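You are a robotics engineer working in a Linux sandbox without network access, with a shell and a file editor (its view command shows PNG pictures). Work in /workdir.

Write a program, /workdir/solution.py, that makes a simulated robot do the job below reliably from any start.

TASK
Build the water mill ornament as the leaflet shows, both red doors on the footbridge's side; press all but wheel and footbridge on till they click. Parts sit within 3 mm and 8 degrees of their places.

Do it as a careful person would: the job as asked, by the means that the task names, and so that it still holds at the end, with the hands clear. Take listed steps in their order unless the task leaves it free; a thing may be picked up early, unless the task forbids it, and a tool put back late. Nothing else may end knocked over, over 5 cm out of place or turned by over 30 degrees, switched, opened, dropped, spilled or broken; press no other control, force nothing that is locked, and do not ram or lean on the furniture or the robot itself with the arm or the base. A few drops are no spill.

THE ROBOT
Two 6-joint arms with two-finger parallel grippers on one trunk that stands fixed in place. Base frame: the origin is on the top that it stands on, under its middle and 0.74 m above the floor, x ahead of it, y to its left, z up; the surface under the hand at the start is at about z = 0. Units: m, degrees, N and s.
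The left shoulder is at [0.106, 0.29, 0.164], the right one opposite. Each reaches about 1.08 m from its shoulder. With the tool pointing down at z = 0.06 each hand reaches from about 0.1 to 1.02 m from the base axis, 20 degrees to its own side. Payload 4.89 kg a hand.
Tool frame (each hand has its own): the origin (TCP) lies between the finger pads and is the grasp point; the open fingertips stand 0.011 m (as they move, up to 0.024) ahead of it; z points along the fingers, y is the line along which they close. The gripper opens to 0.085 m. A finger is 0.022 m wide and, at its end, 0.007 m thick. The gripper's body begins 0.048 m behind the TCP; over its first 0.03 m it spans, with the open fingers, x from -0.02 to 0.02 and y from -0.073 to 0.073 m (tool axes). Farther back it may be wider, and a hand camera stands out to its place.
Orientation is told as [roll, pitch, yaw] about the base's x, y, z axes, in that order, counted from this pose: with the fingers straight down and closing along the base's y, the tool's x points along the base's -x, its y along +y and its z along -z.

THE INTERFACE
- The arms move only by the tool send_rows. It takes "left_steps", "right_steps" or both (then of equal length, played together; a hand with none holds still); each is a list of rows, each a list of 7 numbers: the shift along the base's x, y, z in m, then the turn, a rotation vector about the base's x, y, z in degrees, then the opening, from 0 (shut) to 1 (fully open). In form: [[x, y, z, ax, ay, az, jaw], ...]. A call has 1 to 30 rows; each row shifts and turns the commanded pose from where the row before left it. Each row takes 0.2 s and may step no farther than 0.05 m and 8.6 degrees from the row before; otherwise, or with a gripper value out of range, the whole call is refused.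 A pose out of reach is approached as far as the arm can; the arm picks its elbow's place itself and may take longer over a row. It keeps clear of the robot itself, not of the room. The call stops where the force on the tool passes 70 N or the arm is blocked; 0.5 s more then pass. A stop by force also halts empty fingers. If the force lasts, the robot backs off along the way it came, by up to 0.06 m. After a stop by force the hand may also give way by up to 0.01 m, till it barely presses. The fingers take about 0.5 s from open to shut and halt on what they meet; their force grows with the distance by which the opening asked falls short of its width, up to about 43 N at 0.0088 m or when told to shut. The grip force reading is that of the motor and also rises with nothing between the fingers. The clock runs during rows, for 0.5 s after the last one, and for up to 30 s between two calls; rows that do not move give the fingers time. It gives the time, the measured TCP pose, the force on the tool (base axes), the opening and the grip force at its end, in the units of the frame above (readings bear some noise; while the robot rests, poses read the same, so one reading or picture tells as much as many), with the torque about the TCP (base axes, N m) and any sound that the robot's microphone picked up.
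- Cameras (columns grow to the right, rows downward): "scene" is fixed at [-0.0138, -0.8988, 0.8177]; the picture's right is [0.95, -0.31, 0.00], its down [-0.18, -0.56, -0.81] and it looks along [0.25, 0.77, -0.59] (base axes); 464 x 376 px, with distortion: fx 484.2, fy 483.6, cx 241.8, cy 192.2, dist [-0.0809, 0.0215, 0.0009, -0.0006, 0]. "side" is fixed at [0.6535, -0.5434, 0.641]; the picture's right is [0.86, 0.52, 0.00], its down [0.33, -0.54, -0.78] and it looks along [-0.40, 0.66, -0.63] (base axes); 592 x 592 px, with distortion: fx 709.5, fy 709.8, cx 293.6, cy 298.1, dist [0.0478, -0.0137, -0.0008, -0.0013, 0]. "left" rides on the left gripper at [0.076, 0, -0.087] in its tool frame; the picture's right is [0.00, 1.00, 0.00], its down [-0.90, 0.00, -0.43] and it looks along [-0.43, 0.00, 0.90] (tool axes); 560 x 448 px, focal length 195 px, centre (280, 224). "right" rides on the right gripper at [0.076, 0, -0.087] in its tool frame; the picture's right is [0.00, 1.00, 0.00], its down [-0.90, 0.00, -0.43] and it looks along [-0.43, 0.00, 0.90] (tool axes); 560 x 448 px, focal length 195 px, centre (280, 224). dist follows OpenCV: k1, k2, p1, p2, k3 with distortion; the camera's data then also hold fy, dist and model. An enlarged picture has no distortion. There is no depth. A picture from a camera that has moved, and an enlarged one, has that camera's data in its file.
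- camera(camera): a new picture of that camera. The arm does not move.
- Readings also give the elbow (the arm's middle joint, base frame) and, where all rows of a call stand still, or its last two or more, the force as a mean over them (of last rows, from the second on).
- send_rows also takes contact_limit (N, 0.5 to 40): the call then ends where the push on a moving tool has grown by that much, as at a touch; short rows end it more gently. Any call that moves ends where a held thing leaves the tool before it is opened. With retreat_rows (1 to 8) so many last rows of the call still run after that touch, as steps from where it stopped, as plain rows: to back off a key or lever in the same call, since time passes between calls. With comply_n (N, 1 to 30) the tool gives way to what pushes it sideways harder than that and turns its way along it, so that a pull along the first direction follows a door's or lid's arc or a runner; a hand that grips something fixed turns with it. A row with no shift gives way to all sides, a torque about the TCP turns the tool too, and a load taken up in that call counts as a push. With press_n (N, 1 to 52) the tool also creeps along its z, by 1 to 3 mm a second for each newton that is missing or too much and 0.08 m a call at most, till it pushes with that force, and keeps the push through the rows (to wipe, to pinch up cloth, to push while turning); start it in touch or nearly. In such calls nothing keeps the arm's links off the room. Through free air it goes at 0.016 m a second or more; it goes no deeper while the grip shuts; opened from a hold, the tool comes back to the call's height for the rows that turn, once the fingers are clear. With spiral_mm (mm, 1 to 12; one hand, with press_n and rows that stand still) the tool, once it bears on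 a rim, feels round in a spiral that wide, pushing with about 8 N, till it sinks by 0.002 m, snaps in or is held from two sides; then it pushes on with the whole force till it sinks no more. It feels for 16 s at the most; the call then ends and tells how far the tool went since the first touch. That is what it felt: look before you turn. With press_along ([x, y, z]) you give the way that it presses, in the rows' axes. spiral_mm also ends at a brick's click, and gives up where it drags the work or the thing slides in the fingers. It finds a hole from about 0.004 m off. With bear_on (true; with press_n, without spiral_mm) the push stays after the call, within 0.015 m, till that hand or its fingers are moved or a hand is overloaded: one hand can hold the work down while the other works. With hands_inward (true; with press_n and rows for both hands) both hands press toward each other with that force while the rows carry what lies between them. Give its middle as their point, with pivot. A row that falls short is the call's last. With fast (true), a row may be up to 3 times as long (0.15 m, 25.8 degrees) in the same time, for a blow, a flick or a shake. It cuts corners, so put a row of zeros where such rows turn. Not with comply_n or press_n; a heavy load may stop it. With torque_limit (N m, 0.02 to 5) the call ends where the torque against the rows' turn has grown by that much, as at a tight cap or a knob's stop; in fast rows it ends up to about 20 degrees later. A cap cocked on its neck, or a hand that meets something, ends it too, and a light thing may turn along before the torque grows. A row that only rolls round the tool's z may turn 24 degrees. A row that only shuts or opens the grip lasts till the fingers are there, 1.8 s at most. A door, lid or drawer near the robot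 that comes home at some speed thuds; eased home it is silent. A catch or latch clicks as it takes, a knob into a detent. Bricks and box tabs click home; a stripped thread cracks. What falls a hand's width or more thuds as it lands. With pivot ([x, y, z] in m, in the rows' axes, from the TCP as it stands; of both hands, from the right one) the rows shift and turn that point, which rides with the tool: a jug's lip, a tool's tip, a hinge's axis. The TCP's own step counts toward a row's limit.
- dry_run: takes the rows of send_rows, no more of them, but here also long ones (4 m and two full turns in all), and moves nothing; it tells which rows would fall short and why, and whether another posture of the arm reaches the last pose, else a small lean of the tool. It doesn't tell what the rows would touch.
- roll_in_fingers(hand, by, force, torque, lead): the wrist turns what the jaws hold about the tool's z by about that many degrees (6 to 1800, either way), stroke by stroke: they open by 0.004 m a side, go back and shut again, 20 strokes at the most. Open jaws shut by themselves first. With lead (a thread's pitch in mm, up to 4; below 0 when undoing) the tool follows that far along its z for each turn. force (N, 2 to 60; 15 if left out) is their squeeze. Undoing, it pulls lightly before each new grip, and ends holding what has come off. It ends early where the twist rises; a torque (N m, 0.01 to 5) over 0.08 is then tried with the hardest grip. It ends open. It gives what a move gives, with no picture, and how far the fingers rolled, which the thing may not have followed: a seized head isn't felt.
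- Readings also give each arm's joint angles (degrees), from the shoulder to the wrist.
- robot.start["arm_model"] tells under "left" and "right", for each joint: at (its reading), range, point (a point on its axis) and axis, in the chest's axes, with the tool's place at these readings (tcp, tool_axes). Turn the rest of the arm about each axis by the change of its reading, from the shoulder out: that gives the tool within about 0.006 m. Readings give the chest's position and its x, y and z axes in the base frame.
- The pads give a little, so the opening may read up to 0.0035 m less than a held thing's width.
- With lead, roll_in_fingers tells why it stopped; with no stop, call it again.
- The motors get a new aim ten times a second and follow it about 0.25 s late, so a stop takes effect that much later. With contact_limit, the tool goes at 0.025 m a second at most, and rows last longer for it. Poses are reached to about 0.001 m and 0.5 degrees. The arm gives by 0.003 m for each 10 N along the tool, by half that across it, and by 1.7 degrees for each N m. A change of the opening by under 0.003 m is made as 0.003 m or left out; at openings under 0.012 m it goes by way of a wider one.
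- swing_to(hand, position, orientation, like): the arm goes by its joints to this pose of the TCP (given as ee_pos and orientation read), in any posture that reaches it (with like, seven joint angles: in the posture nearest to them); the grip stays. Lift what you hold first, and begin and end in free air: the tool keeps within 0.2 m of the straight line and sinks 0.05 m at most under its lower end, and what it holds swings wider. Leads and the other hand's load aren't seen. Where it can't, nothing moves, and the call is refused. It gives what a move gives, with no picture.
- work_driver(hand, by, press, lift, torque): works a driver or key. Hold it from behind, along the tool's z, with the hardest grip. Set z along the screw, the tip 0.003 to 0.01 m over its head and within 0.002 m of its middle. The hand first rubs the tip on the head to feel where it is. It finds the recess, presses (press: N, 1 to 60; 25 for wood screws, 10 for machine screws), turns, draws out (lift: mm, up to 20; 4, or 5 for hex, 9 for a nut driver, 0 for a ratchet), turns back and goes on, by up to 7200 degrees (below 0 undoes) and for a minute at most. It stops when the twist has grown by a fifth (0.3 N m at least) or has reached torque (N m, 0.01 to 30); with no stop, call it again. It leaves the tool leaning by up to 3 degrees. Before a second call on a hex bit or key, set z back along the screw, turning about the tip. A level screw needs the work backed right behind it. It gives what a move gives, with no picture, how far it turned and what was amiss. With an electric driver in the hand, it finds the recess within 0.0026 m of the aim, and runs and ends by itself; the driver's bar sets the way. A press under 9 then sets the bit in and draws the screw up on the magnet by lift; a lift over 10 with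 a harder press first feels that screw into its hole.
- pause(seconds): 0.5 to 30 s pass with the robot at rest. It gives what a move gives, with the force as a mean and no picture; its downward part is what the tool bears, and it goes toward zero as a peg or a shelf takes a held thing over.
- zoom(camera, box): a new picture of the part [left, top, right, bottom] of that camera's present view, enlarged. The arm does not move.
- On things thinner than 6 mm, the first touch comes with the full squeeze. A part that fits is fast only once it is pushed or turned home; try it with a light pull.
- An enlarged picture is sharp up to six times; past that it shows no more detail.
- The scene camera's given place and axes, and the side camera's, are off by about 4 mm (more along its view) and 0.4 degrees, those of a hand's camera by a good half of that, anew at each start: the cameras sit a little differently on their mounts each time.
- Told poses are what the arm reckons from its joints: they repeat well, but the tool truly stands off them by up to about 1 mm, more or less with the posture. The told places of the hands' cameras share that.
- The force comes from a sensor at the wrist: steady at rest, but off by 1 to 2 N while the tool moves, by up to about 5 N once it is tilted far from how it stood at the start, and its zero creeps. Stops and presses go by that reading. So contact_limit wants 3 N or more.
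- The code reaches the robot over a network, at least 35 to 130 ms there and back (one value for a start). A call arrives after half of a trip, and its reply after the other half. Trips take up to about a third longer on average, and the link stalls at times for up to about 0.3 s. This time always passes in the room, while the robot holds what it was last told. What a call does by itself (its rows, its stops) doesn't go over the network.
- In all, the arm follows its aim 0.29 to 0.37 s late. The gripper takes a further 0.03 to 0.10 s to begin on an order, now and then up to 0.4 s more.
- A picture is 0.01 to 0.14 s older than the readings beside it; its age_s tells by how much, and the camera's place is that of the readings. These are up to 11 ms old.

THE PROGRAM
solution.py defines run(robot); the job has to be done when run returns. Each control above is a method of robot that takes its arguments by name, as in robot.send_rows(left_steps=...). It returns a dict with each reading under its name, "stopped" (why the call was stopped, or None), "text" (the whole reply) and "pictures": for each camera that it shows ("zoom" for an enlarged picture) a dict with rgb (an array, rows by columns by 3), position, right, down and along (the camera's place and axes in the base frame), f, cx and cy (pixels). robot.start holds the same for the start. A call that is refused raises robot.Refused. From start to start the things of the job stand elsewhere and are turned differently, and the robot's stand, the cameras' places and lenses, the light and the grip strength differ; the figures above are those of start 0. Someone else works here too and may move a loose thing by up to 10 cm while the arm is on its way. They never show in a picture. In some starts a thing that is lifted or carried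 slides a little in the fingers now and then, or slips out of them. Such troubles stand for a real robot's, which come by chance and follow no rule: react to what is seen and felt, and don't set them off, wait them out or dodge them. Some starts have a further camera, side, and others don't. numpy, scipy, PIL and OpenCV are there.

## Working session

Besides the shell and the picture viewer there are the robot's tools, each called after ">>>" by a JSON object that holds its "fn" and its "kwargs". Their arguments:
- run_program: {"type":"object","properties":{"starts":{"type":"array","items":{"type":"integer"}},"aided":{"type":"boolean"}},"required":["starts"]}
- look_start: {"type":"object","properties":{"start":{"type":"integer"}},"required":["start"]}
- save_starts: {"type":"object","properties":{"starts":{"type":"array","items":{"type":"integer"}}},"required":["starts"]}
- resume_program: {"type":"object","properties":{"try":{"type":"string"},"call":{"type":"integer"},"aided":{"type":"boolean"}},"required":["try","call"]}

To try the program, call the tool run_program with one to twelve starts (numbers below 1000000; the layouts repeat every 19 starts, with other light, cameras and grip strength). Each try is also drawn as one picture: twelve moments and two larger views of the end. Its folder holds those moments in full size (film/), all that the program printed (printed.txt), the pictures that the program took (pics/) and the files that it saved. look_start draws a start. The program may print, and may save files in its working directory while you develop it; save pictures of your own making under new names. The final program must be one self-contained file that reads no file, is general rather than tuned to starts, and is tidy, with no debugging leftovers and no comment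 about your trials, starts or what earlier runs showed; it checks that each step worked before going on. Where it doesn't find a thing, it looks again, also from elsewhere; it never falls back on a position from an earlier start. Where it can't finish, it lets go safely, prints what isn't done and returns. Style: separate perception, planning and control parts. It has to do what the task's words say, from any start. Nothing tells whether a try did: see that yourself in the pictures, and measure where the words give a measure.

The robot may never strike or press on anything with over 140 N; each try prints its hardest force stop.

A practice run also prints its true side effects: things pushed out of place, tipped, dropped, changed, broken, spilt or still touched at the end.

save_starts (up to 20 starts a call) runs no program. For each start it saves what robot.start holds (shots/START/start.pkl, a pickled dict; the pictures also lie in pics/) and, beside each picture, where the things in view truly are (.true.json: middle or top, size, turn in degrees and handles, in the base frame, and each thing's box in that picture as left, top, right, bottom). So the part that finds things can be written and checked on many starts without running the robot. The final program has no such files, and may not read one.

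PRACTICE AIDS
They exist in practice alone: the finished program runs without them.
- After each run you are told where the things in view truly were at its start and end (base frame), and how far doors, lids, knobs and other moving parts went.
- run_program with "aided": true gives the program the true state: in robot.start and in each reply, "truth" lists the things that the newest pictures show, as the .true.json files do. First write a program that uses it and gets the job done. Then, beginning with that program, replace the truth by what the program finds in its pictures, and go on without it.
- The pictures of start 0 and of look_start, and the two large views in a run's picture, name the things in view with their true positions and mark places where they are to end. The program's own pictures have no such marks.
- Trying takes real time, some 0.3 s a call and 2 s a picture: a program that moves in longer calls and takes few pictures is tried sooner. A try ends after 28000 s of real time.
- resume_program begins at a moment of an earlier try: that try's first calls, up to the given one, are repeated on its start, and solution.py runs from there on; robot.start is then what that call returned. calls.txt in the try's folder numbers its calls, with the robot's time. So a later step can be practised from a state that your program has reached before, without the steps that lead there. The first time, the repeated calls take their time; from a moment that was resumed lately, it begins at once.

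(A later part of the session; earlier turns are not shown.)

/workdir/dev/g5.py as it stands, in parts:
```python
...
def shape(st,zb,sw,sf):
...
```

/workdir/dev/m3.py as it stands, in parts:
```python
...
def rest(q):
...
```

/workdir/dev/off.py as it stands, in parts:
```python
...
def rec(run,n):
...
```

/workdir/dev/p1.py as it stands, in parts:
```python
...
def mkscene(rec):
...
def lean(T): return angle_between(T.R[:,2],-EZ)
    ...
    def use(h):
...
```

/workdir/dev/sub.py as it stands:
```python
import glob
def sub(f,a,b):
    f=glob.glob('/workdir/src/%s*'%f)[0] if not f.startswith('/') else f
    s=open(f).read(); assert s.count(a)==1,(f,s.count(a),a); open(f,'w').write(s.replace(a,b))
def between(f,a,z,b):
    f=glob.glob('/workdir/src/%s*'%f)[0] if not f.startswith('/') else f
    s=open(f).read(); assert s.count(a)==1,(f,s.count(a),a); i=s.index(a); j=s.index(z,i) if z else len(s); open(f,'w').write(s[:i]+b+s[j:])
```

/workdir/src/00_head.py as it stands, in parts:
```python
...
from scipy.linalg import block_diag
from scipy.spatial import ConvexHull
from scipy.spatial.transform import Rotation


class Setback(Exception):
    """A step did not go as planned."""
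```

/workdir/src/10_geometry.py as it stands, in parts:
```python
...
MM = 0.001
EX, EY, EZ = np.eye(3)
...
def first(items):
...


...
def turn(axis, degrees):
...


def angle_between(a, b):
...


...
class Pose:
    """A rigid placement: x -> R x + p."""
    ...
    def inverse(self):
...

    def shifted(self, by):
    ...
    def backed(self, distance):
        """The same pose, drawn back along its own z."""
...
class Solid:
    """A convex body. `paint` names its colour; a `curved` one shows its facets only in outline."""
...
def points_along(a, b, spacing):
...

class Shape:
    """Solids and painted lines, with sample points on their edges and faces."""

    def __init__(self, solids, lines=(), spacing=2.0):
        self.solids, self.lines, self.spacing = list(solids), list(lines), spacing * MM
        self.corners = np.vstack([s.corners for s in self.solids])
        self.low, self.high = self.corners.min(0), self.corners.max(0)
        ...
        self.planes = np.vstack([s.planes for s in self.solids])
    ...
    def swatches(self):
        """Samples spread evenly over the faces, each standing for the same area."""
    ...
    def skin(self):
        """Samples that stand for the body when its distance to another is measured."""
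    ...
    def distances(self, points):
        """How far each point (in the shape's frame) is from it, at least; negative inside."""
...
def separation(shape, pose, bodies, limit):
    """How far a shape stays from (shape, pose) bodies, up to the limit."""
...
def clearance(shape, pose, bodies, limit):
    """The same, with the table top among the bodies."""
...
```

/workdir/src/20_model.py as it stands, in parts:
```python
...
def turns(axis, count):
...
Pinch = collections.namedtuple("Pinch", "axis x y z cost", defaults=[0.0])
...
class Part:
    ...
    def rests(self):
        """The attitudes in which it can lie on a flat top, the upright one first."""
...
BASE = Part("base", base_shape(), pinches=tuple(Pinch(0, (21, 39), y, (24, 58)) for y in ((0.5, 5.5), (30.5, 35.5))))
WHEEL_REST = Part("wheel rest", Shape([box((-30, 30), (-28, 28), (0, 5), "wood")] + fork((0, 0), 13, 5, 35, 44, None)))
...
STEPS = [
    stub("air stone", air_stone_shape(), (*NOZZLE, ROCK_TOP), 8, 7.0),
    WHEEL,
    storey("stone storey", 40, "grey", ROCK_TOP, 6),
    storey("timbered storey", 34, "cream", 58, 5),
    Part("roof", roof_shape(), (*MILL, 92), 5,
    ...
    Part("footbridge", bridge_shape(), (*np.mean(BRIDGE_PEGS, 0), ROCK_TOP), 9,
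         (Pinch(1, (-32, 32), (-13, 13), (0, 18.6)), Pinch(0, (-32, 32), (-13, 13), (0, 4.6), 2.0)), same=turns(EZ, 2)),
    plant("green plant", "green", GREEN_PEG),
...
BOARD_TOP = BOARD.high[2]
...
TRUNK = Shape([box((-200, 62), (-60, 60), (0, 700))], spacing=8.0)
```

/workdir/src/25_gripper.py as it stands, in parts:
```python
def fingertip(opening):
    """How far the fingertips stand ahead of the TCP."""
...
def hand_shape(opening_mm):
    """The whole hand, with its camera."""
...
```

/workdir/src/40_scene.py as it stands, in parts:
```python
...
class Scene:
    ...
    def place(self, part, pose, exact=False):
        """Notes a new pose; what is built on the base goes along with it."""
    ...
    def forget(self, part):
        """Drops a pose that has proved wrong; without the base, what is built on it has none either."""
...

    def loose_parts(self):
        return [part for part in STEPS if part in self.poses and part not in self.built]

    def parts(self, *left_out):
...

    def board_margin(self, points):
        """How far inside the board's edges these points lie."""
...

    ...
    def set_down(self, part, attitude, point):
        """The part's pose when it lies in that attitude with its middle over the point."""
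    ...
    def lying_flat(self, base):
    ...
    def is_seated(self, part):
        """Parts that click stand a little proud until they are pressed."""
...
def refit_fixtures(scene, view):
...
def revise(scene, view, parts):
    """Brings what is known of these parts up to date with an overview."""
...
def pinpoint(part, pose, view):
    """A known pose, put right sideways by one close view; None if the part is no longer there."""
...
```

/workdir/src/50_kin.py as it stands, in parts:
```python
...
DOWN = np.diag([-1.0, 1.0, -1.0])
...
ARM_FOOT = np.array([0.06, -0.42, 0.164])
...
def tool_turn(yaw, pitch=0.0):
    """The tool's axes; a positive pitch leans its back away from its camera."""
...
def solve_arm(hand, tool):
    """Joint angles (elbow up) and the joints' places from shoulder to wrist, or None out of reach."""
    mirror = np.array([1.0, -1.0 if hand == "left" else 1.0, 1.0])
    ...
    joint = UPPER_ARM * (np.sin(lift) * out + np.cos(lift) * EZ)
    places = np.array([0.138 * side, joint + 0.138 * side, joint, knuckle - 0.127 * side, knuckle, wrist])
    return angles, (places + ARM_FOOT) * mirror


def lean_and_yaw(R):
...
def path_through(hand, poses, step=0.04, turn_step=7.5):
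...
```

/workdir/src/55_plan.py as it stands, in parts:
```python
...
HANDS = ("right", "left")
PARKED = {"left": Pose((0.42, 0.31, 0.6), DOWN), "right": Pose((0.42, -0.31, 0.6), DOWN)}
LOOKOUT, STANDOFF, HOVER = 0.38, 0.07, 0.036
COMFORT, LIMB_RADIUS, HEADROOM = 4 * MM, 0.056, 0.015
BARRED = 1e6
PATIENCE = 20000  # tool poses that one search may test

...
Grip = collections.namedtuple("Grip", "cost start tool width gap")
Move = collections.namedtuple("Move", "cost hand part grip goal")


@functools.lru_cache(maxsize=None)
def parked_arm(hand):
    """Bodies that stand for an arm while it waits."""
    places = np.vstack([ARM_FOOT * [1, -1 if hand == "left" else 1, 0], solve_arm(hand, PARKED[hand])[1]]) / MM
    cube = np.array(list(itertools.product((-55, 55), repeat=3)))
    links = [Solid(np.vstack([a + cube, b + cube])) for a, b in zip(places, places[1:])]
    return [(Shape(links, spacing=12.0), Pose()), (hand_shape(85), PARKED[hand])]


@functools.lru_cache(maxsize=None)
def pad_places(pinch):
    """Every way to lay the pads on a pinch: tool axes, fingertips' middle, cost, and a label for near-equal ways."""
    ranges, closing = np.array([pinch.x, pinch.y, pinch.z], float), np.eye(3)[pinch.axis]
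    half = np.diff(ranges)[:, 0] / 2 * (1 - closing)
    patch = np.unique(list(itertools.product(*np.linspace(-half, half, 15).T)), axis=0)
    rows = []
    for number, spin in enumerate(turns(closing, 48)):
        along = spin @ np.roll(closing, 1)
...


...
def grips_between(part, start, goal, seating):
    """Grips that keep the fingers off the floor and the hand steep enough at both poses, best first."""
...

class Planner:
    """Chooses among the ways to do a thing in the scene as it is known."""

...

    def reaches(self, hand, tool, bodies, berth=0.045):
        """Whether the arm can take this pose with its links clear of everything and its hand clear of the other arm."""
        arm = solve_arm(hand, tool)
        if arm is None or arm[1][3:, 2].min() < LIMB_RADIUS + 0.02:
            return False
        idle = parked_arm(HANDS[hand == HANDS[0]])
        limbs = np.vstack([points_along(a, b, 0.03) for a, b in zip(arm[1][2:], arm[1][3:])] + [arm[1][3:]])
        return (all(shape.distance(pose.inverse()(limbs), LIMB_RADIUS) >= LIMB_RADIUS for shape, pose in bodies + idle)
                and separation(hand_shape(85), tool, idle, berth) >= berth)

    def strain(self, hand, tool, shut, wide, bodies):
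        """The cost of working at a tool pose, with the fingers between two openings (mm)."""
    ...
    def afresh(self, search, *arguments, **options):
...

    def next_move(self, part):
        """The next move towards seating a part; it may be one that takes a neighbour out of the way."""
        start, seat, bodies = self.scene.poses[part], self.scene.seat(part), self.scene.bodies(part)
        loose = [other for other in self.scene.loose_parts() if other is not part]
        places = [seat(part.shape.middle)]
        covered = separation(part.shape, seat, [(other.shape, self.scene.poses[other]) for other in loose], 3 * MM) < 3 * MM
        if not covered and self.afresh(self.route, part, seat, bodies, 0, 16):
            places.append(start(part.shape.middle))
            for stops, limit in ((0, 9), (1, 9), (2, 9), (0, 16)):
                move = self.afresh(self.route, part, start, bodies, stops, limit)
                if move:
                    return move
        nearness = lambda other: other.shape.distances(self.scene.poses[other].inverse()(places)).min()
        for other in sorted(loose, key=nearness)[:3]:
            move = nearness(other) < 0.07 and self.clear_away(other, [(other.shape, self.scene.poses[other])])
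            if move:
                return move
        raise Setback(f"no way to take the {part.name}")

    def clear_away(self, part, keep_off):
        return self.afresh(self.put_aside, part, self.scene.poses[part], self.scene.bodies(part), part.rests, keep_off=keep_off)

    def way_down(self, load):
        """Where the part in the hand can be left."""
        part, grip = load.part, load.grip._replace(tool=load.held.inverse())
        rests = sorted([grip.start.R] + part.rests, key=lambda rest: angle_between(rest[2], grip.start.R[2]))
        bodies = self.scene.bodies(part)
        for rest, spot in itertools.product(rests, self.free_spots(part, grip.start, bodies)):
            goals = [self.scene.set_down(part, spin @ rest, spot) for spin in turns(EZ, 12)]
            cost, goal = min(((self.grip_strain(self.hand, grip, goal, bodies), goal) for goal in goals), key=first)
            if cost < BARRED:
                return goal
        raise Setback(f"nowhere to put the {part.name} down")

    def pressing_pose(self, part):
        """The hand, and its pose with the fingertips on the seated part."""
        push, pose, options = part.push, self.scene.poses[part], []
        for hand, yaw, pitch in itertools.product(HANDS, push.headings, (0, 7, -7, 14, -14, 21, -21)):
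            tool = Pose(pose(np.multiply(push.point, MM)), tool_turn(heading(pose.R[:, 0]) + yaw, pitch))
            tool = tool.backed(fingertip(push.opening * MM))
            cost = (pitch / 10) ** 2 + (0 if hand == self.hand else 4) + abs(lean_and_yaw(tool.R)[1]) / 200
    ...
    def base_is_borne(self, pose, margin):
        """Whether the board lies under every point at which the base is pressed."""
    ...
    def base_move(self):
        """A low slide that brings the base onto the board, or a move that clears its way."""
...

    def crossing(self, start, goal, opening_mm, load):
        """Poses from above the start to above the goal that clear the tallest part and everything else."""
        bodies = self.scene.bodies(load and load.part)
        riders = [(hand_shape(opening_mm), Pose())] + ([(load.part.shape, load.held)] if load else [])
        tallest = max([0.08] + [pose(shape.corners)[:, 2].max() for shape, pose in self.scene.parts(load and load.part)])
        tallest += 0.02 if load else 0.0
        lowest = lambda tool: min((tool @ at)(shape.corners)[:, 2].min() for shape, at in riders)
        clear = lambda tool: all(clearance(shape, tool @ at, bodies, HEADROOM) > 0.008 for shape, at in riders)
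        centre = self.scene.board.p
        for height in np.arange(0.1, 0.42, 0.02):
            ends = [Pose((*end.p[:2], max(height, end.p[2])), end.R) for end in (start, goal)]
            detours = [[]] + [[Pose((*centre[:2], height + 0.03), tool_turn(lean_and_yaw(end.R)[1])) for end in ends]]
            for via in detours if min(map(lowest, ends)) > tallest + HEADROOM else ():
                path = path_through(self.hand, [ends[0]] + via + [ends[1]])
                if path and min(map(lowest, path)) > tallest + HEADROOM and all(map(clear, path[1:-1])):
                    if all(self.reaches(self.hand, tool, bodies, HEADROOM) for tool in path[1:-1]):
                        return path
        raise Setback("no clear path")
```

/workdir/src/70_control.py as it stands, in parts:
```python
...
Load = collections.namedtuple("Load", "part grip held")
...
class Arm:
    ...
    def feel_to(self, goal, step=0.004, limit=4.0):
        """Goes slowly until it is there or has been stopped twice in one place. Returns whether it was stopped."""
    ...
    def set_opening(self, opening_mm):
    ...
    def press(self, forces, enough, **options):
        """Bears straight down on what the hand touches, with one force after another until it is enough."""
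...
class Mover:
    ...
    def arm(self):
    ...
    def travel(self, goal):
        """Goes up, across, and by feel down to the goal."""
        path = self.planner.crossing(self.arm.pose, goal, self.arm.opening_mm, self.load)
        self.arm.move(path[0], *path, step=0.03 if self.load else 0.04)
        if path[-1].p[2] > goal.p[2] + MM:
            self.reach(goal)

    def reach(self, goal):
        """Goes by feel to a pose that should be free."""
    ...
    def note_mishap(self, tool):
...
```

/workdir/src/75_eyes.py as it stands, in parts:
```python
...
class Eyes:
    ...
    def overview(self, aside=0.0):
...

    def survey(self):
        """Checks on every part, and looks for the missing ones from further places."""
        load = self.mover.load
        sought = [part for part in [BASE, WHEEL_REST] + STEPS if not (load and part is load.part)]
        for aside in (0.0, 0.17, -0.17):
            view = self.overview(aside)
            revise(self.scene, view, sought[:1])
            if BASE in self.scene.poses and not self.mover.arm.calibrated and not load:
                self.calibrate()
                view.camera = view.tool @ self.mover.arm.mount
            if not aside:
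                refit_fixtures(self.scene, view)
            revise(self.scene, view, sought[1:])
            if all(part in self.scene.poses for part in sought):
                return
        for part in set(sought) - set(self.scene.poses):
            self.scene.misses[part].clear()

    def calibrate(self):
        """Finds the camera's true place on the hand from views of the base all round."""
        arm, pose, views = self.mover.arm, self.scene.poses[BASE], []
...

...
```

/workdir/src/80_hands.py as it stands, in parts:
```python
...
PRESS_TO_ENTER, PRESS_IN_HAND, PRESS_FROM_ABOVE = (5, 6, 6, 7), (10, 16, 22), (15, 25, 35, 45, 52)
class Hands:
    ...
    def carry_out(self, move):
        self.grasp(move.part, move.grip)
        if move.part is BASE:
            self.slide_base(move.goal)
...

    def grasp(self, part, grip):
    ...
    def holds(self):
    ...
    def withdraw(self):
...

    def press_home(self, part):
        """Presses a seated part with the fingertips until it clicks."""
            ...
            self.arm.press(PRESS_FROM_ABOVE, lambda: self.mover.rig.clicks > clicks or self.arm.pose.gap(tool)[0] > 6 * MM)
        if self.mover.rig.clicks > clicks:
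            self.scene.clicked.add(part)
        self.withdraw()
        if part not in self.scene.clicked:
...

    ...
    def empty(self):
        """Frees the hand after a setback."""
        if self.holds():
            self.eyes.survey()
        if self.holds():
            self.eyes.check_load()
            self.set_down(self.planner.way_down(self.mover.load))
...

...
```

```bash
cd /workdir/dev; export OMP_NUM_THREADS=1; python3 - <<'P'
from sub import *
sub('00','from scipy.spatial import ConvexHull\n','from scipy.spatial import ConvexHull\nfrom scipy.spatial.distance import cdist\n')
sub('10','class Shape:','''def chain(places, spacing=0.03):
    return np.vstack([points_along(a, b, spacing) for a, b in zip(places, places[1:])] + [places])


class Shape:''')
sub('20','Pinch(0, (-32, 32), (-13, 13), (0, 4.6), 2.0)','Pinch(0, (-32, 32), (-13, 13), (0, 18.4), 1.5)')
# kinematics
sub('50','''    """Joint angles (elbow up) and the joints' places from shoulder to wrist, or None out of reach."""''','''    """Joint angles (elbow up) and the arm's bends from the table to the wrist, or None out of reach."""''')
sub('50','''    places = np.array([0.138 * side, joint + 0.138 * side, joint, knuckle - 0.127 * side, knuckle, wrist])
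    return angles, (places + ARM_FOOT) * mirror
''','''    bends = [-ARM_FOOT * EZ, 0 * side, 0.138 * side, joint + 0.138 * side, joint, knuckle - 0.127 * side, knuckle, wrist]
    return angles, (bends + ARM_FOOT) * mirror


def is_cramped(tool, bends):
    """Whether the hand or the wrist would meet their own arm, or the elbow the trunk."""
    fingers, wrist = tool(hand_shape(85).skin[::8]), chain([*bends[5:], tool.backed(0.2).p])
    upper_arm, forearm = chain(bends[:4]), chain(bends[4:6])
    return (cdist(fingers, upper_arm).min() < 0.1 or cdist(wrist, upper_arm).min() < 0.17
            or cdist(fingers, forearm).min() < 0.066 or TRUNK.distances(chain(bends[2:5])).min() < 0.07)
''')
sub('55','''    places = np.vstack([ARM_FOOT * [1, -1 if hand == "left" else 1, 0], solve_arm(hand, PARKED[hand])[1]]) / MM
    cube = np.array(list(itertools.product((-55, 55), repeat=3)))
    links = [Solid(np.vstack([a + cube, b + cube])) for a, b in zip(places, places[1:])]
''','''    bends = solve_arm(hand, PARKED[hand])[1] / MM
    cube = np.array(list(itertools.product((-55, 55), repeat=3)))
    links = [Solid(np.vstack([a + cube, b + cube])) for a, b in zip(bends, bends[1:])]
''')
sub('55','''        if arm is None or arm[1][3:, 2].min() < LIMB_RADIUS + 0.02:
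            return False
        idle = parked_arm(HANDS[hand == HANDS[0]])
        limbs = np.vstack([points_along(a, b, 0.03) for a, b in zip(arm[1][2:], arm[1][3:])] + [arm[1][3:]])
''','''        if arm is None or arm[1][5:, 2].min() < LIMB_RADIUS + 0.02 or is_cramped(tool, arm[1]):
            return False
        idle, limbs = parked_arm(HANDS[hand == HANDS[0]]), chain(arm[1][4:])
''')
# pinch faces
sub('55','def pad_places(pinch):','def pad_places(shape, pinch):')
sub('55','''    patch = np.unique(list(itertools.product(*np.linspace(-half, half, 15).T)), axis=0)
''','''    patch = np.unique(list(itertools.product(*np.linspace(-half, half, 15).T)), axis=0)
    patch = patch[shape.distances((patch + ranges[:, 0] + half) * MM) < MM]
''')
sub('55','pad_places(pinch)\n','pad_places(part.shape, pinch)\n')
# crossing
between('55','    def crossing(',None,'''    def crossing(self, start, goal, opening_mm, load):
        """Poses from above the start to above the goal that clear everything."""
        bodies = self.scene.bodies(load and load.part)
        riders = [(hand_shape(opening_mm), Pose(), 0.008)] + ([(load.part.shape, load.held, LOAD_ROOM)] if load else [])
        ceiling = self.scene.tallest(load and load.part) + HEADROOM + (0.02 if load else 0.0)
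        lowest = lambda tool: min((tool @ at)(shape.corners)[:, 2].min() for shape, at, _ in riders)
        clear = lambda tool: (all(clearance(shape, tool @ at, bodies, room) >= room for shape, at, room in riders)
                              and self.reaches(self.hand, tool, bodies, 0.025))
        centre = self.scene.board.p
        for height in np.arange(0.1, 0.42, 0.02):
            ends = [Pose((*end.p[:2], max(height, end.p[2])), end.R) for end in (start, goal)]
            detours = [[]] + [[Pose((*centre[:2], height + 0.03), tool_turn(lean_and_yaw(end.R)[1])) for end in ends]]
            for via in detours if min(map(lowest, ends)) > ceiling else ():
                path = path_through(self.hand, [ends[0]] + via + [ends[1]], *((CARRY_STEP, 5) if load else ()))
                if path and min(map(lowest, path)) > ceiling and all(map(clear, path[1:-1])):
                    low = load and all(part in self.scene.poses for part in [BASE] + STEPS if part is not load.part)
                    return skimming(path, start, goal, clear) if low else path
        raise Setback("no clear path")
''')
sub('55','class Planner:','''def skimming(path, start, goal, clear):
    """A path let down as far as it stays clear, so that a load that slips has not far to fall."""
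    heights = []
    for tool in path:
        while clear(tool.shifted(-0.01 * EZ)):
            tool = tool.shifted(-0.01 * EZ)
        heights.append(tool.p[2])
    heights[0], heights[-1] = max(heights[0], start.p[2]), max(heights[-1], goal.p[2])
    steps_away = np.abs(np.subtract.outer(*[np.arange(len(path))] * 2))
    heights = (heights - CARRY_STEP * np.maximum(steps_away - 1, 0)).max(1)
    return [Pose((*tool.p[:2], min(height, tool.p[2])), tool.R) for tool, height in zip(path, heights)]


class Planner:''')
sub('55','''BARRED = 1e6
''','''LOAD_ROOM, CARRY_STEP = 0.02, 0.012
BARRED = 1e6
''')
sub('40','''    def board_margin(''','''    def tallest(self, *left_out):
        """Height of the tallest part; what is built counts even while the base's place is unknown."""
        tops = [pose(shape.corners)[:, 2].max() for shape, pose in self.parts(*left_out)]
        return max([0.08] + tops + [BOARD_TOP + part.seat[2] * MM + part.shape.high[2] for part in self.built])

    def board_margin(''')
sub('70','''        self.arm.move(path[0], *path, step=0.03 if self.load else 0.04)
''','''        try:
            self.arm.move(path[0], *path, step=0.02 if self.load else 0.04)
        except Setback:
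            self.note_mishap(goal)
            raise
''')
# drags
sub('55','''Move = collections.namedtuple("Move", "cost hand part grip goal")
''','''Move = collections.namedtuple("Move", "cost hand part grip goal")
# The shut fingertips bear on the part at the pose `tool` and draw it along by `shift`.
Drag = collections.namedtuple("Drag", "hand part tool shift")
''')
between('55','    def next_move(','    def clear_away(','''    def next_move(self, part):
        """The next move towards seating a part; it may be one that first makes room."""
        start, seat, bodies = self.scene.poses[part], self.scene.seat(part), self.scene.bodies(part)
        loose = [other for other in self.scene.loose_parts() if other is not part]
        covered = separation(part.shape, seat, [(other.shape, self.scene.poses[other]) for other in loose], 3 * MM) < 3 * MM
        if covered or not self.afresh(self.route, part, seat, bodies, 0, 16):
            return self.make_room(part, seat, loose)
        for stops, limit in ((0, 9), (1, 9), (2, 9), (0, 16)) if self.can_take(part, start, bodies) else ():
            move = self.afresh(self.route, part, start, bodies, stops, limit)
            if move:
                return move
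        drags = self.drags(part)
        if self.can_take(part, start, self.scene.bodies(part, *loose)) and not self.can_take(part, start, bodies):
            drags = []
        return next(iter(drags), None) or self.make_room(part, start, loose)

    def can_take(self, part, pose, bodies):
        return self.afresh(self.best_move, part, grips_between(part, pose, pose, False), [pose], bodies, {}) is not None

    def make_room(self, part, pose, loose):
        """A move that takes the nearest of the loose parts away from a part's pose."""
        nearness = lambda other: other.shape.distances(self.scene.poses[other].inverse()(pose(part.shape.skin))).min()
        for other in sorted(loose, key=nearness)[:3]:
            if nearness(other) < 0.06:
                move = self.clear_away(other, [(other.shape, self.scene.poses[other]), (part.shape, pose)])
                move = move or next(self.drags(other), None)
                if move:
                    return move
        raise Setback(f"no way to take the {part.name}")

    def drags(self, part):
        """Ways to draw a part along the floor to where it can be gripped, the shortest first."""
        pose, bodies = self.scene.poses[part], self.scene.bodies(part)
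        corners, surface = pose(part.shape.corners), pose(part.shape.swatches.points)
        middle, floor = pose(np.mean(part.pinches[0][1:4], 1) * MM if part.leafy else part.shape.middle), corners[:, 2].min()
        others = np.vstack([at(shape.skin) for shape, at in bodies])
        others = others[(others[:, 2] > floor + 3 * MM) & (others[:, 2] < corners[:, 2].max())]
        rim = ConvexHull(corners[:, :2]).equations
        gap = lambda shift: ((others - shift)[:, :2] @ rim[:, :2].T + rim[:, 2]).max(1).min(initial=0.03)
        tools = []
        for pitch, yaw in itertools.product((0, 20, -20), range(0, 360, 30)):
            under = (np.abs((surface - middle) @ turn(EZ, yaw))[:, :2] < (11 * MM, 7 * MM)).all(1)
            tips = (*middle[:2], surface[under, 2].max(initial=middle[2]))
            tools.append(Pose(tips, tool_turn(yaw, pitch)).backed(fingertip(0.0)))
        for length in (0.015, 0.03, 0.06, 0.12, 0.2):
            shifts = [length * spin @ self.scene.board.R[:, 0] for spin in turns(EZ, 16)]
            for shift in sorted(shifts, key=lambda shift: -gap(shift) - 0.1 * self.scene.board_margin(middle + shift))[:6]:
                way = np.linspace(0, 1, 2 + round(length / 0.01))[:, None] * shift
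                if min(map(gap, way)) > min(gap(0 * shift), 0) - MM and self.can_take(part, pose.shifted(shift), bodies):
                    for hand, tool in itertools.product(sorted(HANDS, key=lambda hand: hand != self.hand), tools):
                        if all(self.strain(hand, tool.shifted(step), 0, 0, bodies) < 5 for step in way):
                            yield Drag(hand, part, tool, shift)

''')
sub('80','''        self.grasp(move.part, move.grip)
''','''        if isinstance(move, Drag):
            return self.drag(move.part, move.tool, move.shift)
        self.grasp(move.part, move.grip)
''')
between('80','    def press_home(','        if self.mover.rig.clicks > clicks:\n            self.scene.clicked.add(part)\n        self.withdraw()','''    def touch(self, part, tool, opening_mm):
        """Feels down with the fingertips to about that pose on a part. Returns whether they have met it."""
        pose = self.scene.poses[part]
        self.arm.set_opening(opening_mm)
        self.mover.travel(tool.backed(STANDOFF))
        tool = tool.shifted(self.eyes.pinpoint(part, pose).p - pose.p)
        self.arm.move(tool.backed(STANDOFF))
        self.mover.reach(tool.backed(6 * MM))
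        return self.arm.feel_to(tool.shifted(-4 * MM * EZ), step=0.001)

    def drag(self, part, tool, shift):
        if self.touch(part, tool, 0):
            self.arm.move(self.arm.pose.shifted(-1.2 * MM * EZ))
        self.scene.forget(part)
        self.arm.feel_to(self.arm.pose.shifted(shift), step=0.003, limit=8)
        self.withdraw()
        self.eyes.survey()

    def press_home(self, part):
        """Presses a seated part with the fingertips until it clicks."""
        self.eyes.use(self.planner.pressing_pose(part)[0])
        tool, clicks = self.planner.pressing_pose(part)[1], self.mover.rig.clicks
        if self.touch(part, tool, part.push.opening):
            met = self.arm.pose
            self.arm.press(PRESS_FROM_ABOVE, lambda: self.mover.rig.clicks > clicks or self.arm.pose.gap(met)[0] > 7 * MM)
''')
sub('80','''        if self.holds():
            self.eyes.survey()
        if self.holds():
''','''        if self.holds() and not self.scene.knows_all_but(self.mover.load.part):
            self.eyes.survey()
        if self.holds():
''')
sub('55','''                    low = load and all(part in self.scene.poses for part in [BASE] + STEPS if part is not load.part)
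                    return skimming(path, start, goal, clear) if low else path
''','''                    return skimming(path, start, goal, clear) if load and self.scene.knows_all_but(load.part) else path
''')
sub('40','''    def loose_parts(self):''','''    def knows_all_but(self, left_out):
        return all(part in self.poses for part in [BASE, WHEEL_REST] + STEPS if part is not left_out)

    def loose_parts(self):''')
between('75','    def survey(','    def calibrate(','''    def survey(self):
        """Checks on every part, and looks for the missing ones from further places."""
        load, views = self.mover.load, []
        sought = [part for part in [BASE, WHEEL_REST] + STEPS if not (load and part is load.part)]
        for aside in (0.0, 0.17, -0.17):
            views.append(self.overview(aside))
            revise(self.scene, views[-1], sought[:1])
            if BASE in self.scene.poses and not self.mover.arm.calibrated and not load:
                self.calibrate()
                views[-1].camera = views[-1].tool @ self.mover.arm.mount
            if not aside:
                refit_fixtures(self.scene, views[-1])
            revise(self.scene, views[-1], sought[1:])
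            if self.scene.knows_all_but(load and load.part):
                return
        doubted = [part for part in sought if part not in self.scene.poses and self.scene.misses.pop(part, None)]
        for view in views:
            revise(self.scene, view, doubted)

''')
P
cat > p3.py <<'P'
from p1 import *
def prepared(rec):
    sc=mkscene(rec); pl=Planner(sc)
    for k in range(4):
        if pl.base_is_borne(sc.poses[BASE],5*MM): break
        m=pl.base_move(); sc.place(m.part,m.goal)
    sc.place(BASE,sc.lying_flat(sc.poses[BASE]))
    return {p.name:(P.p,P.R) for p,P in sc.poses.items()},*rec[1:]
def case(scs,seed):
    rng=np.random.default_rng(seed); key=sorted(scs)[rng.integers(len(scs))]; i=int(rng.choice([0,1,2,3,4,5,6,7,7,8,8]))
    sc=mkscene(scs[key]); part=STEPS[i]
    for p in STEPS[:i]: sc.built.append(p); sc.clicked.add(p); sc.place(p,sc.seat(p))
    a,b=sc.poses[part].p,sc.seat(part).p
    for _ in range(200):
        at=a+(b-a)*rng.random()+0.04*rng.standard_normal(3); rest=part.rests[rng.integers(len(part.rests))]
        P=sc.set_down(part,turn(EZ,rng.uniform(0,360))@rest@part.alike[rng.integers(len(part.alike))],at)
        if separation(part.shape,P.shifted(0.5*MM*EZ),sc.bodies(part),MM)>0: break
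    sc.place(part,P); return key,part,sc
def solve(part,sc):
    pl=Planner(sc); out=[]
    try:
        for k in range(8):
            if sc.is_seated(part): return True,out
            m=pl.next_move(part); pl.hand=m.hand
            if isinstance(m,Drag): out.append('DRAG %s %.0f'%(m.part.name[:3],1e3*np.linalg.norm(m.shift))); sc.place(m.part,sc.poses[m.part].shifted(m.shift)); continue
            g=m.grip; T=g.start@g.tool; U=m.goal@g.tool; out.append('%s%s(%.1f %.0f/%.0f)'%(m.hand[0],m.part.name[:3],m.cost,lean(T),lean(U)))
            pl.crossing(Pose(sc.board.p+(0.01,0,LOOKOUT),DOWN),T.backed(STANDOFF),round(g.width+2*g.gap),None)
            sc.poses.pop(m.part); pl.crossing(T.shifted(.02*EZ),U.shifted(HOVER*EZ),round(g.width),Load(m.part,g,g.tool.inverse())); sc.place(m.part,m.goal)
    except Setback as e: out.append('!!'+str(e))
    return False,out
if __name__=='__main__':
    if sys.argv[1]=='prep':
        scs=pickle.load(open('scenes.pkl','rb')); pickle.dump({k:prepared(v) for k,v in scs.items()},open('scenes2.pkl','wb')); sys.exit()
    scs=pickle.load(open('scenes2.pkl','rb'))
    for seed in eval(sys.argv[1]):
        key,part,sc=case(scs,seed); P=sc.poses[part]; mid=P(part.shape.middle); t0=time.time()
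        d='%d L%s %s tilt%.0f z%.0f m%.0f'%(seed,key,part.name[:7],angle_between(P.R[:,2],EZ),1e3*P(part.shape.corners)[:,2].min(),1e3*sc.board_margin(mid))
        ok,out=solve(part,sc); print('ok ' if ok else 'BAD',d,' '.join(out),'%.0fs'%(time.time()-t0),flush=True)
P
timeout 500 python3 p3.py prep; ls -la scenes2.pkl
```

```text
-rw-r--r-- 1 agent agent 42547 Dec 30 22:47 scenes2.pkl
```

```bash
cd /workdir; ls; ls src dev; wc -l src/*; cat dev/mk.sh; cat dev/log.py
```

```text
dev
old
pics
runs
shots
solution.py
src
start0
view
dev:
a.out
anyhow.py
b.out
ba.npz
ba.py
ba2.py
bz.py
c1.py
c2.py
cams_cam.npz
cams_tcp.npz
dc.py
dims.py
drops.py
dv.py
e1.py
e2.py
e3.py
e4.py
e5.py
e6.py
f1.py
f2.py
f3.py
g.py
g1.py
g10.py
g11.py
g12.py
g2.py
g3.py
g4.py
g5.py
g6.py
g7.py
g8.py
g9.py
h1.py
h2.py
h3.py
h4.py
h5.py
hues.pkl
hues.py
hues2.py
k1.py
kin.py
lib0.py
lib1.py
log.py
m1.py
m2.py
m3.py
m4.py
m5.py
m6.py
maps.py
mk.sh
off.py
p1.out
p1.py
p2.py
p3.py
pp.py
sc.py
sc2.py
scenes.pkl
scenes2.pkl
sh.py
show.py
sub.py
t1.py
t2.py
t3.py
tile.py
tr.py
tri.py
truth.py
x.py
x1.py
x2.py

src:
00_head.py
10_geometry.py
20_model.py
25_gripper.py
30_fit.py
35_anyhow.py
40_scene.py
50_kin.py
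55_plan.py
70_control.py
75_eyes.py
80_hands.py
85_job.py
    20 src/00_head.py
   212 src/10_geometry.py
   201 src/20_model.py
    34 src/25_gripper.py
   274 src/30_fit.py
    71 src/35_anyhow.py
   380 src/40_scene.py
    74 src/50_kin.py
   378 src/55_plan.py
   160 src/70_control.py
   127 src/75_eyes.py
   177 src/80_hands.py
    99 src/85_job.py
  2207 total
#!/bin/bash
cd /workdir; python3 - "$@" <<'P'
import glob,sys
parts=[open(f).read().rstrip('\n') for f in sorted(glob.glob('src/[0-9]*.py'))+sys.argv[1:]]
open('solution.py','w').write(parts[0]+'\n\n'+'\n\n\n'.join(parts[1:])+'\n')
P
python3 -c "import solution"
import pickle, time, traceback
np.set_printoptions(suppress=True,linewidth=200,precision=2)
_LOG=open('log.txt','w'); _RIG=[None]; _N=[0]; _CALLS=[0]
_TN={'base':'ornament rock base','stone storey':'stone mill storey','timbered storey':'timbered mill storey','roof':'mill roof','wheel':'mill wheel','air stone':'air stone','green plant':'green plastic plant','red plant':'red plastic plant','wheel rest':'wooden wheel rest'}
def _log(*a):
    print('%d/%.0f'%(_CALLS[0],_RIG[0].readings['t']) if _RIG[0] else '',*a,file=_LOG,flush=True)
def _ps(P): return 'None' if P is None else '[%s|%s]'%(' '.join('%.1f'%x for x in P.p*1000),' '.join('%.1f'%x for x in Rotation.from_matrix(P.R).as_euler('xyz',degrees=True)))
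def _d(A,B):
    if A is None or B is None: return 'None'
    return 'd[%s|%s]'%(' '.join('%.1f'%x for x in (B.p-A.p)*1000),' '.join('%.1f'%x for x in Rotation.from_matrix(B.R@A.R.T).as_rotvec(degrees=True)))
def _truth(part,P):
    t=[x for x in _RIG[0].readings.get('truth',[]) if x['name']==_TN.get(part.name,part.name)]
    if not t: return ''
    if P is None: return 'T%s'%t[0]['centre']
    return 'T-err%s tilt%s yaw%s'%(np.round((P(part.shape.middle)-t[0]['centre'])*1000,1),t[0]['tilt'],t[0]['yaw'])
def _shape_name(s):
    for p in [BASE,WHEEL_REST]+STEPS:
        if p.shape is s: return p.name
    for k in range(87):
        if k in _OPEN and gripper_shape(k) is s: return k
_OPEN=set()
def _pack(x):
    if isinstance(x,View): return ('View',dict(jpg=cv2.imencode('.jpg',x.rgb[:,:,::-1],[cv2.IMWRITE_JPEG_QUALITY,97,cv2.IMWRITE_JPEG_SAMPLING_FACTOR,cv2.IMWRITE_JPEG_SAMPLING_FACTOR_444])[1],f=x.f,cx=x.centre[0]+.5,cy=x.centre[1]+.5,tool=_pack(x.tool),mount=_pack(x.tool.inverse()@x.camera),tint=x.tint,screens=[(_shape_name(s),_pack(P)) for s,P in x.screens]))
    if isinstance(x,Pose): return ('Pose',(x.p,x.R))
    if isinstance(x,Grip): return ('Grip',(x.cost,_pack(x.start),_pack(x.tool),x.width,x.gap))
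    if isinstance(x,Part): return ('Part',x.name)
    if isinstance(x,Scene): return ('Scene',dict(board=_pack(x.board),leaflet=_pack(x.leaflet),clutter=[s.corners for s,_ in x.clutter],poses={p.name:_pack(P) for p,P in x.poses.items()},built=[p.name for p in x.built],clicked=[p.name for p in x.clicked]))
    if isinstance(x,(list,tuple)): return ('list',[_pack(y) for y in x])
    return ('raw',x)
def _record(name,tell):
    f=globals()[name]
    def g(*a):
        _N[0]+=1; n=_N[0]; args=_pack(a); t0=time.process_time(); before=[copy.copy(x.poses) for x in a if isinstance(x,Scene)]; r=None
        try:
            r=f(*a); _log('#%d'%n,name,tell(r,*a,*before),'%.1fs'%(time.process_time()-t0)); return r
        finally: pickle.dump(dict(name=name,args=args,result=_pack(r),truth=_RIG[0].readings.get('truth')),open('r%03d_%s.pkl'%(n,name),'wb'))
    globals()[name]=g
def _tell_revise(r,sc,v,parts,before):
    return ' '.join('%s:%s%s %s'%(p.name,'moved ' if p in before else '',_ps(sc.poses.get(p)),_truth(p,sc.poses.get(p))) for p in parts if (p not in sc.poses or p not in before or (before[p] is not sc.poses[p] and p not in sc.built)))
def _q(part,P,views): return '' if P is None else 'sh%.2f ag%.2f'%(refine_pose(part.shape,P,views,freedom(.05,.05),(0.15,))[1],agreement(part.shape,P,views))
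_record('revise',_tell_revise)
_record('mount_from_base',lambda r,sc,vs,m,b:'%s %s %s'%(_d(m,r[0]),_ps(r[1]),r[2]))
_record('identify',lambda r,p,vs,sc,b:'%s n%d %s sure=%s %s %s %s'%(p.name,len(vs),_ps(r[0]),r[1],_d(b[p],r[0]),_q(p,r[0],vs),_truth(p,r[0])))
_record('pinpoint',lambda r,p,P,v:'%s %s %s %s'%(p.name,_d(P,r),_q(p,r,[v]),_truth(p,r)))
_record('place_in_hand',lambda r,p,g,H,v:'%s %s %s %s'%(p.name,_d(v.tool@H,v.tool@r),_q(p,v.tool@r,[v]),_truth(p,v.tool@r)))
def _wrap(cls,name,before=None,after=None):
    f=getattr(cls,name)
    def g(self,*a,**k):
        if before: before(self,*a,**k)
        t0=time.process_time(); r=f(self,*a,**k); self._dt=time.process_time()-t0
        if after: after(self,r,*a,**k)
        return r
    setattr(cls,name,g)
def _called(self,r,control,**k):
    _RIG[0]=self; _CALLS[0]+=1
    for h in HANDS: _OPEN.add(round(self.readings[h+'_opening']/MM))
    extra=[l for l in r['text'].split('\n') if l.startswith(('heard','the right tool','the left tool')) or 'short' in l or (l.startswith('stopped') and 'as much as was asked' not in l)]
    if extra: _log('   !',extra)
_wrap(Rig,'call',after=_called)
_F=lambda a:np.array(a.rig.readings[a.hand+'_contact_force'])
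_wrap(Arm,'feel_to',after=lambda s,r,goal,**k:(r or np.linalg.norm(s.pose.p-goal.p)>0.0007 or k) and _log('   feel',r,'off',(s.pose.p-goal.p)*1000,'F',_F(s),k.get('step','')))
_wrap(Arm,'trim',after=lambda s,r,goal:_log('   trim',_d(goal,s.pose)))
_wrap(Arm,'press',before=lambda s,*a,**k:(setattr(s,'_p0',s.pose),setattr(s,'_c0',_CALLS[0])),after=lambda s,r,f,e,**k:s._c0!=_CALLS[0] and _log('   press',f,k or '','n%d'%(_CALLS[0]-s._c0-1),_d(s._p0,s.pose),'F',_F(s)))
_wrap(Arm,'set_opening',after=lambda s,r,o:o==0 and _log('   shut',s.rig.readings[s.hand+'_opening'],s.rig.readings[s.hand+'_finger_force'],'F',_F(s)))
_lean=lambda T:angle_between(T.R[:,2],-EZ)
_wrap(Hands,'carry_out',before=lambda s,m:_log('MOVE',m.part.name,m.hand,'cost %.1f lean %.0f/%.0f w%.0f gap%.1f'%(m.cost,_lean(m.grip.start@m.grip.tool),_lean(m.goal@m.grip.tool),m.grip.width,m.grip.gap),'tip',m.grip.tool.backed(-fingertip(m.grip.width*MM)).p*1000,'to',_ps(m.goal)))
_wrap(Hands,'press_home',before=lambda s,p:_log('PRESS',p.name,'misfit',np.multiply(s.scene.misfit(p),(1000,1))))
_wrap(Scene,'is_seated',after=lambda s,r,p:s.misfit(p)[0]<0.02 and _log('   seated',r,_d(s.seat(p),s.poses[p])))
for _n in ('next_move','base_move','way_down'): _wrap(Planner,_n,after=lambda s,r,*a:s._dt>3 and _log('   plan %.1fs'%s._dt))
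def _sb(self,*a):
    Exception.__init__(self,*a); _log('SETBACK',*a,'@',' < '.join(f.name for f in traceback.extract_stack()[-2:-7:-1]))
Setback.__init__=_sb
_run=run
def run(robot):
    try: _run(robot)
    finally: _log('END cpu %.0f'%time.process_time())
import threading, os, sys
def _watchdog():
    _log('WATCHDOG',' < '.join(f.name for f in traceback.extract_stack(sys._current_frames()[threading.main_thread().ident])[::-1][:10]))
    import ctypes; ctypes.pythonapi.PyThreadState_SetAsyncExc(ctypes.c_ulong(threading.main_thread().ident),ctypes.py_object(RuntimeError))
_logged_run=run
def run(robot):
    t=threading.Timer(4200,_watchdog); t.daemon=True; t.start()
    try: _logged_run(robot)
    finally: t.cancel()
```

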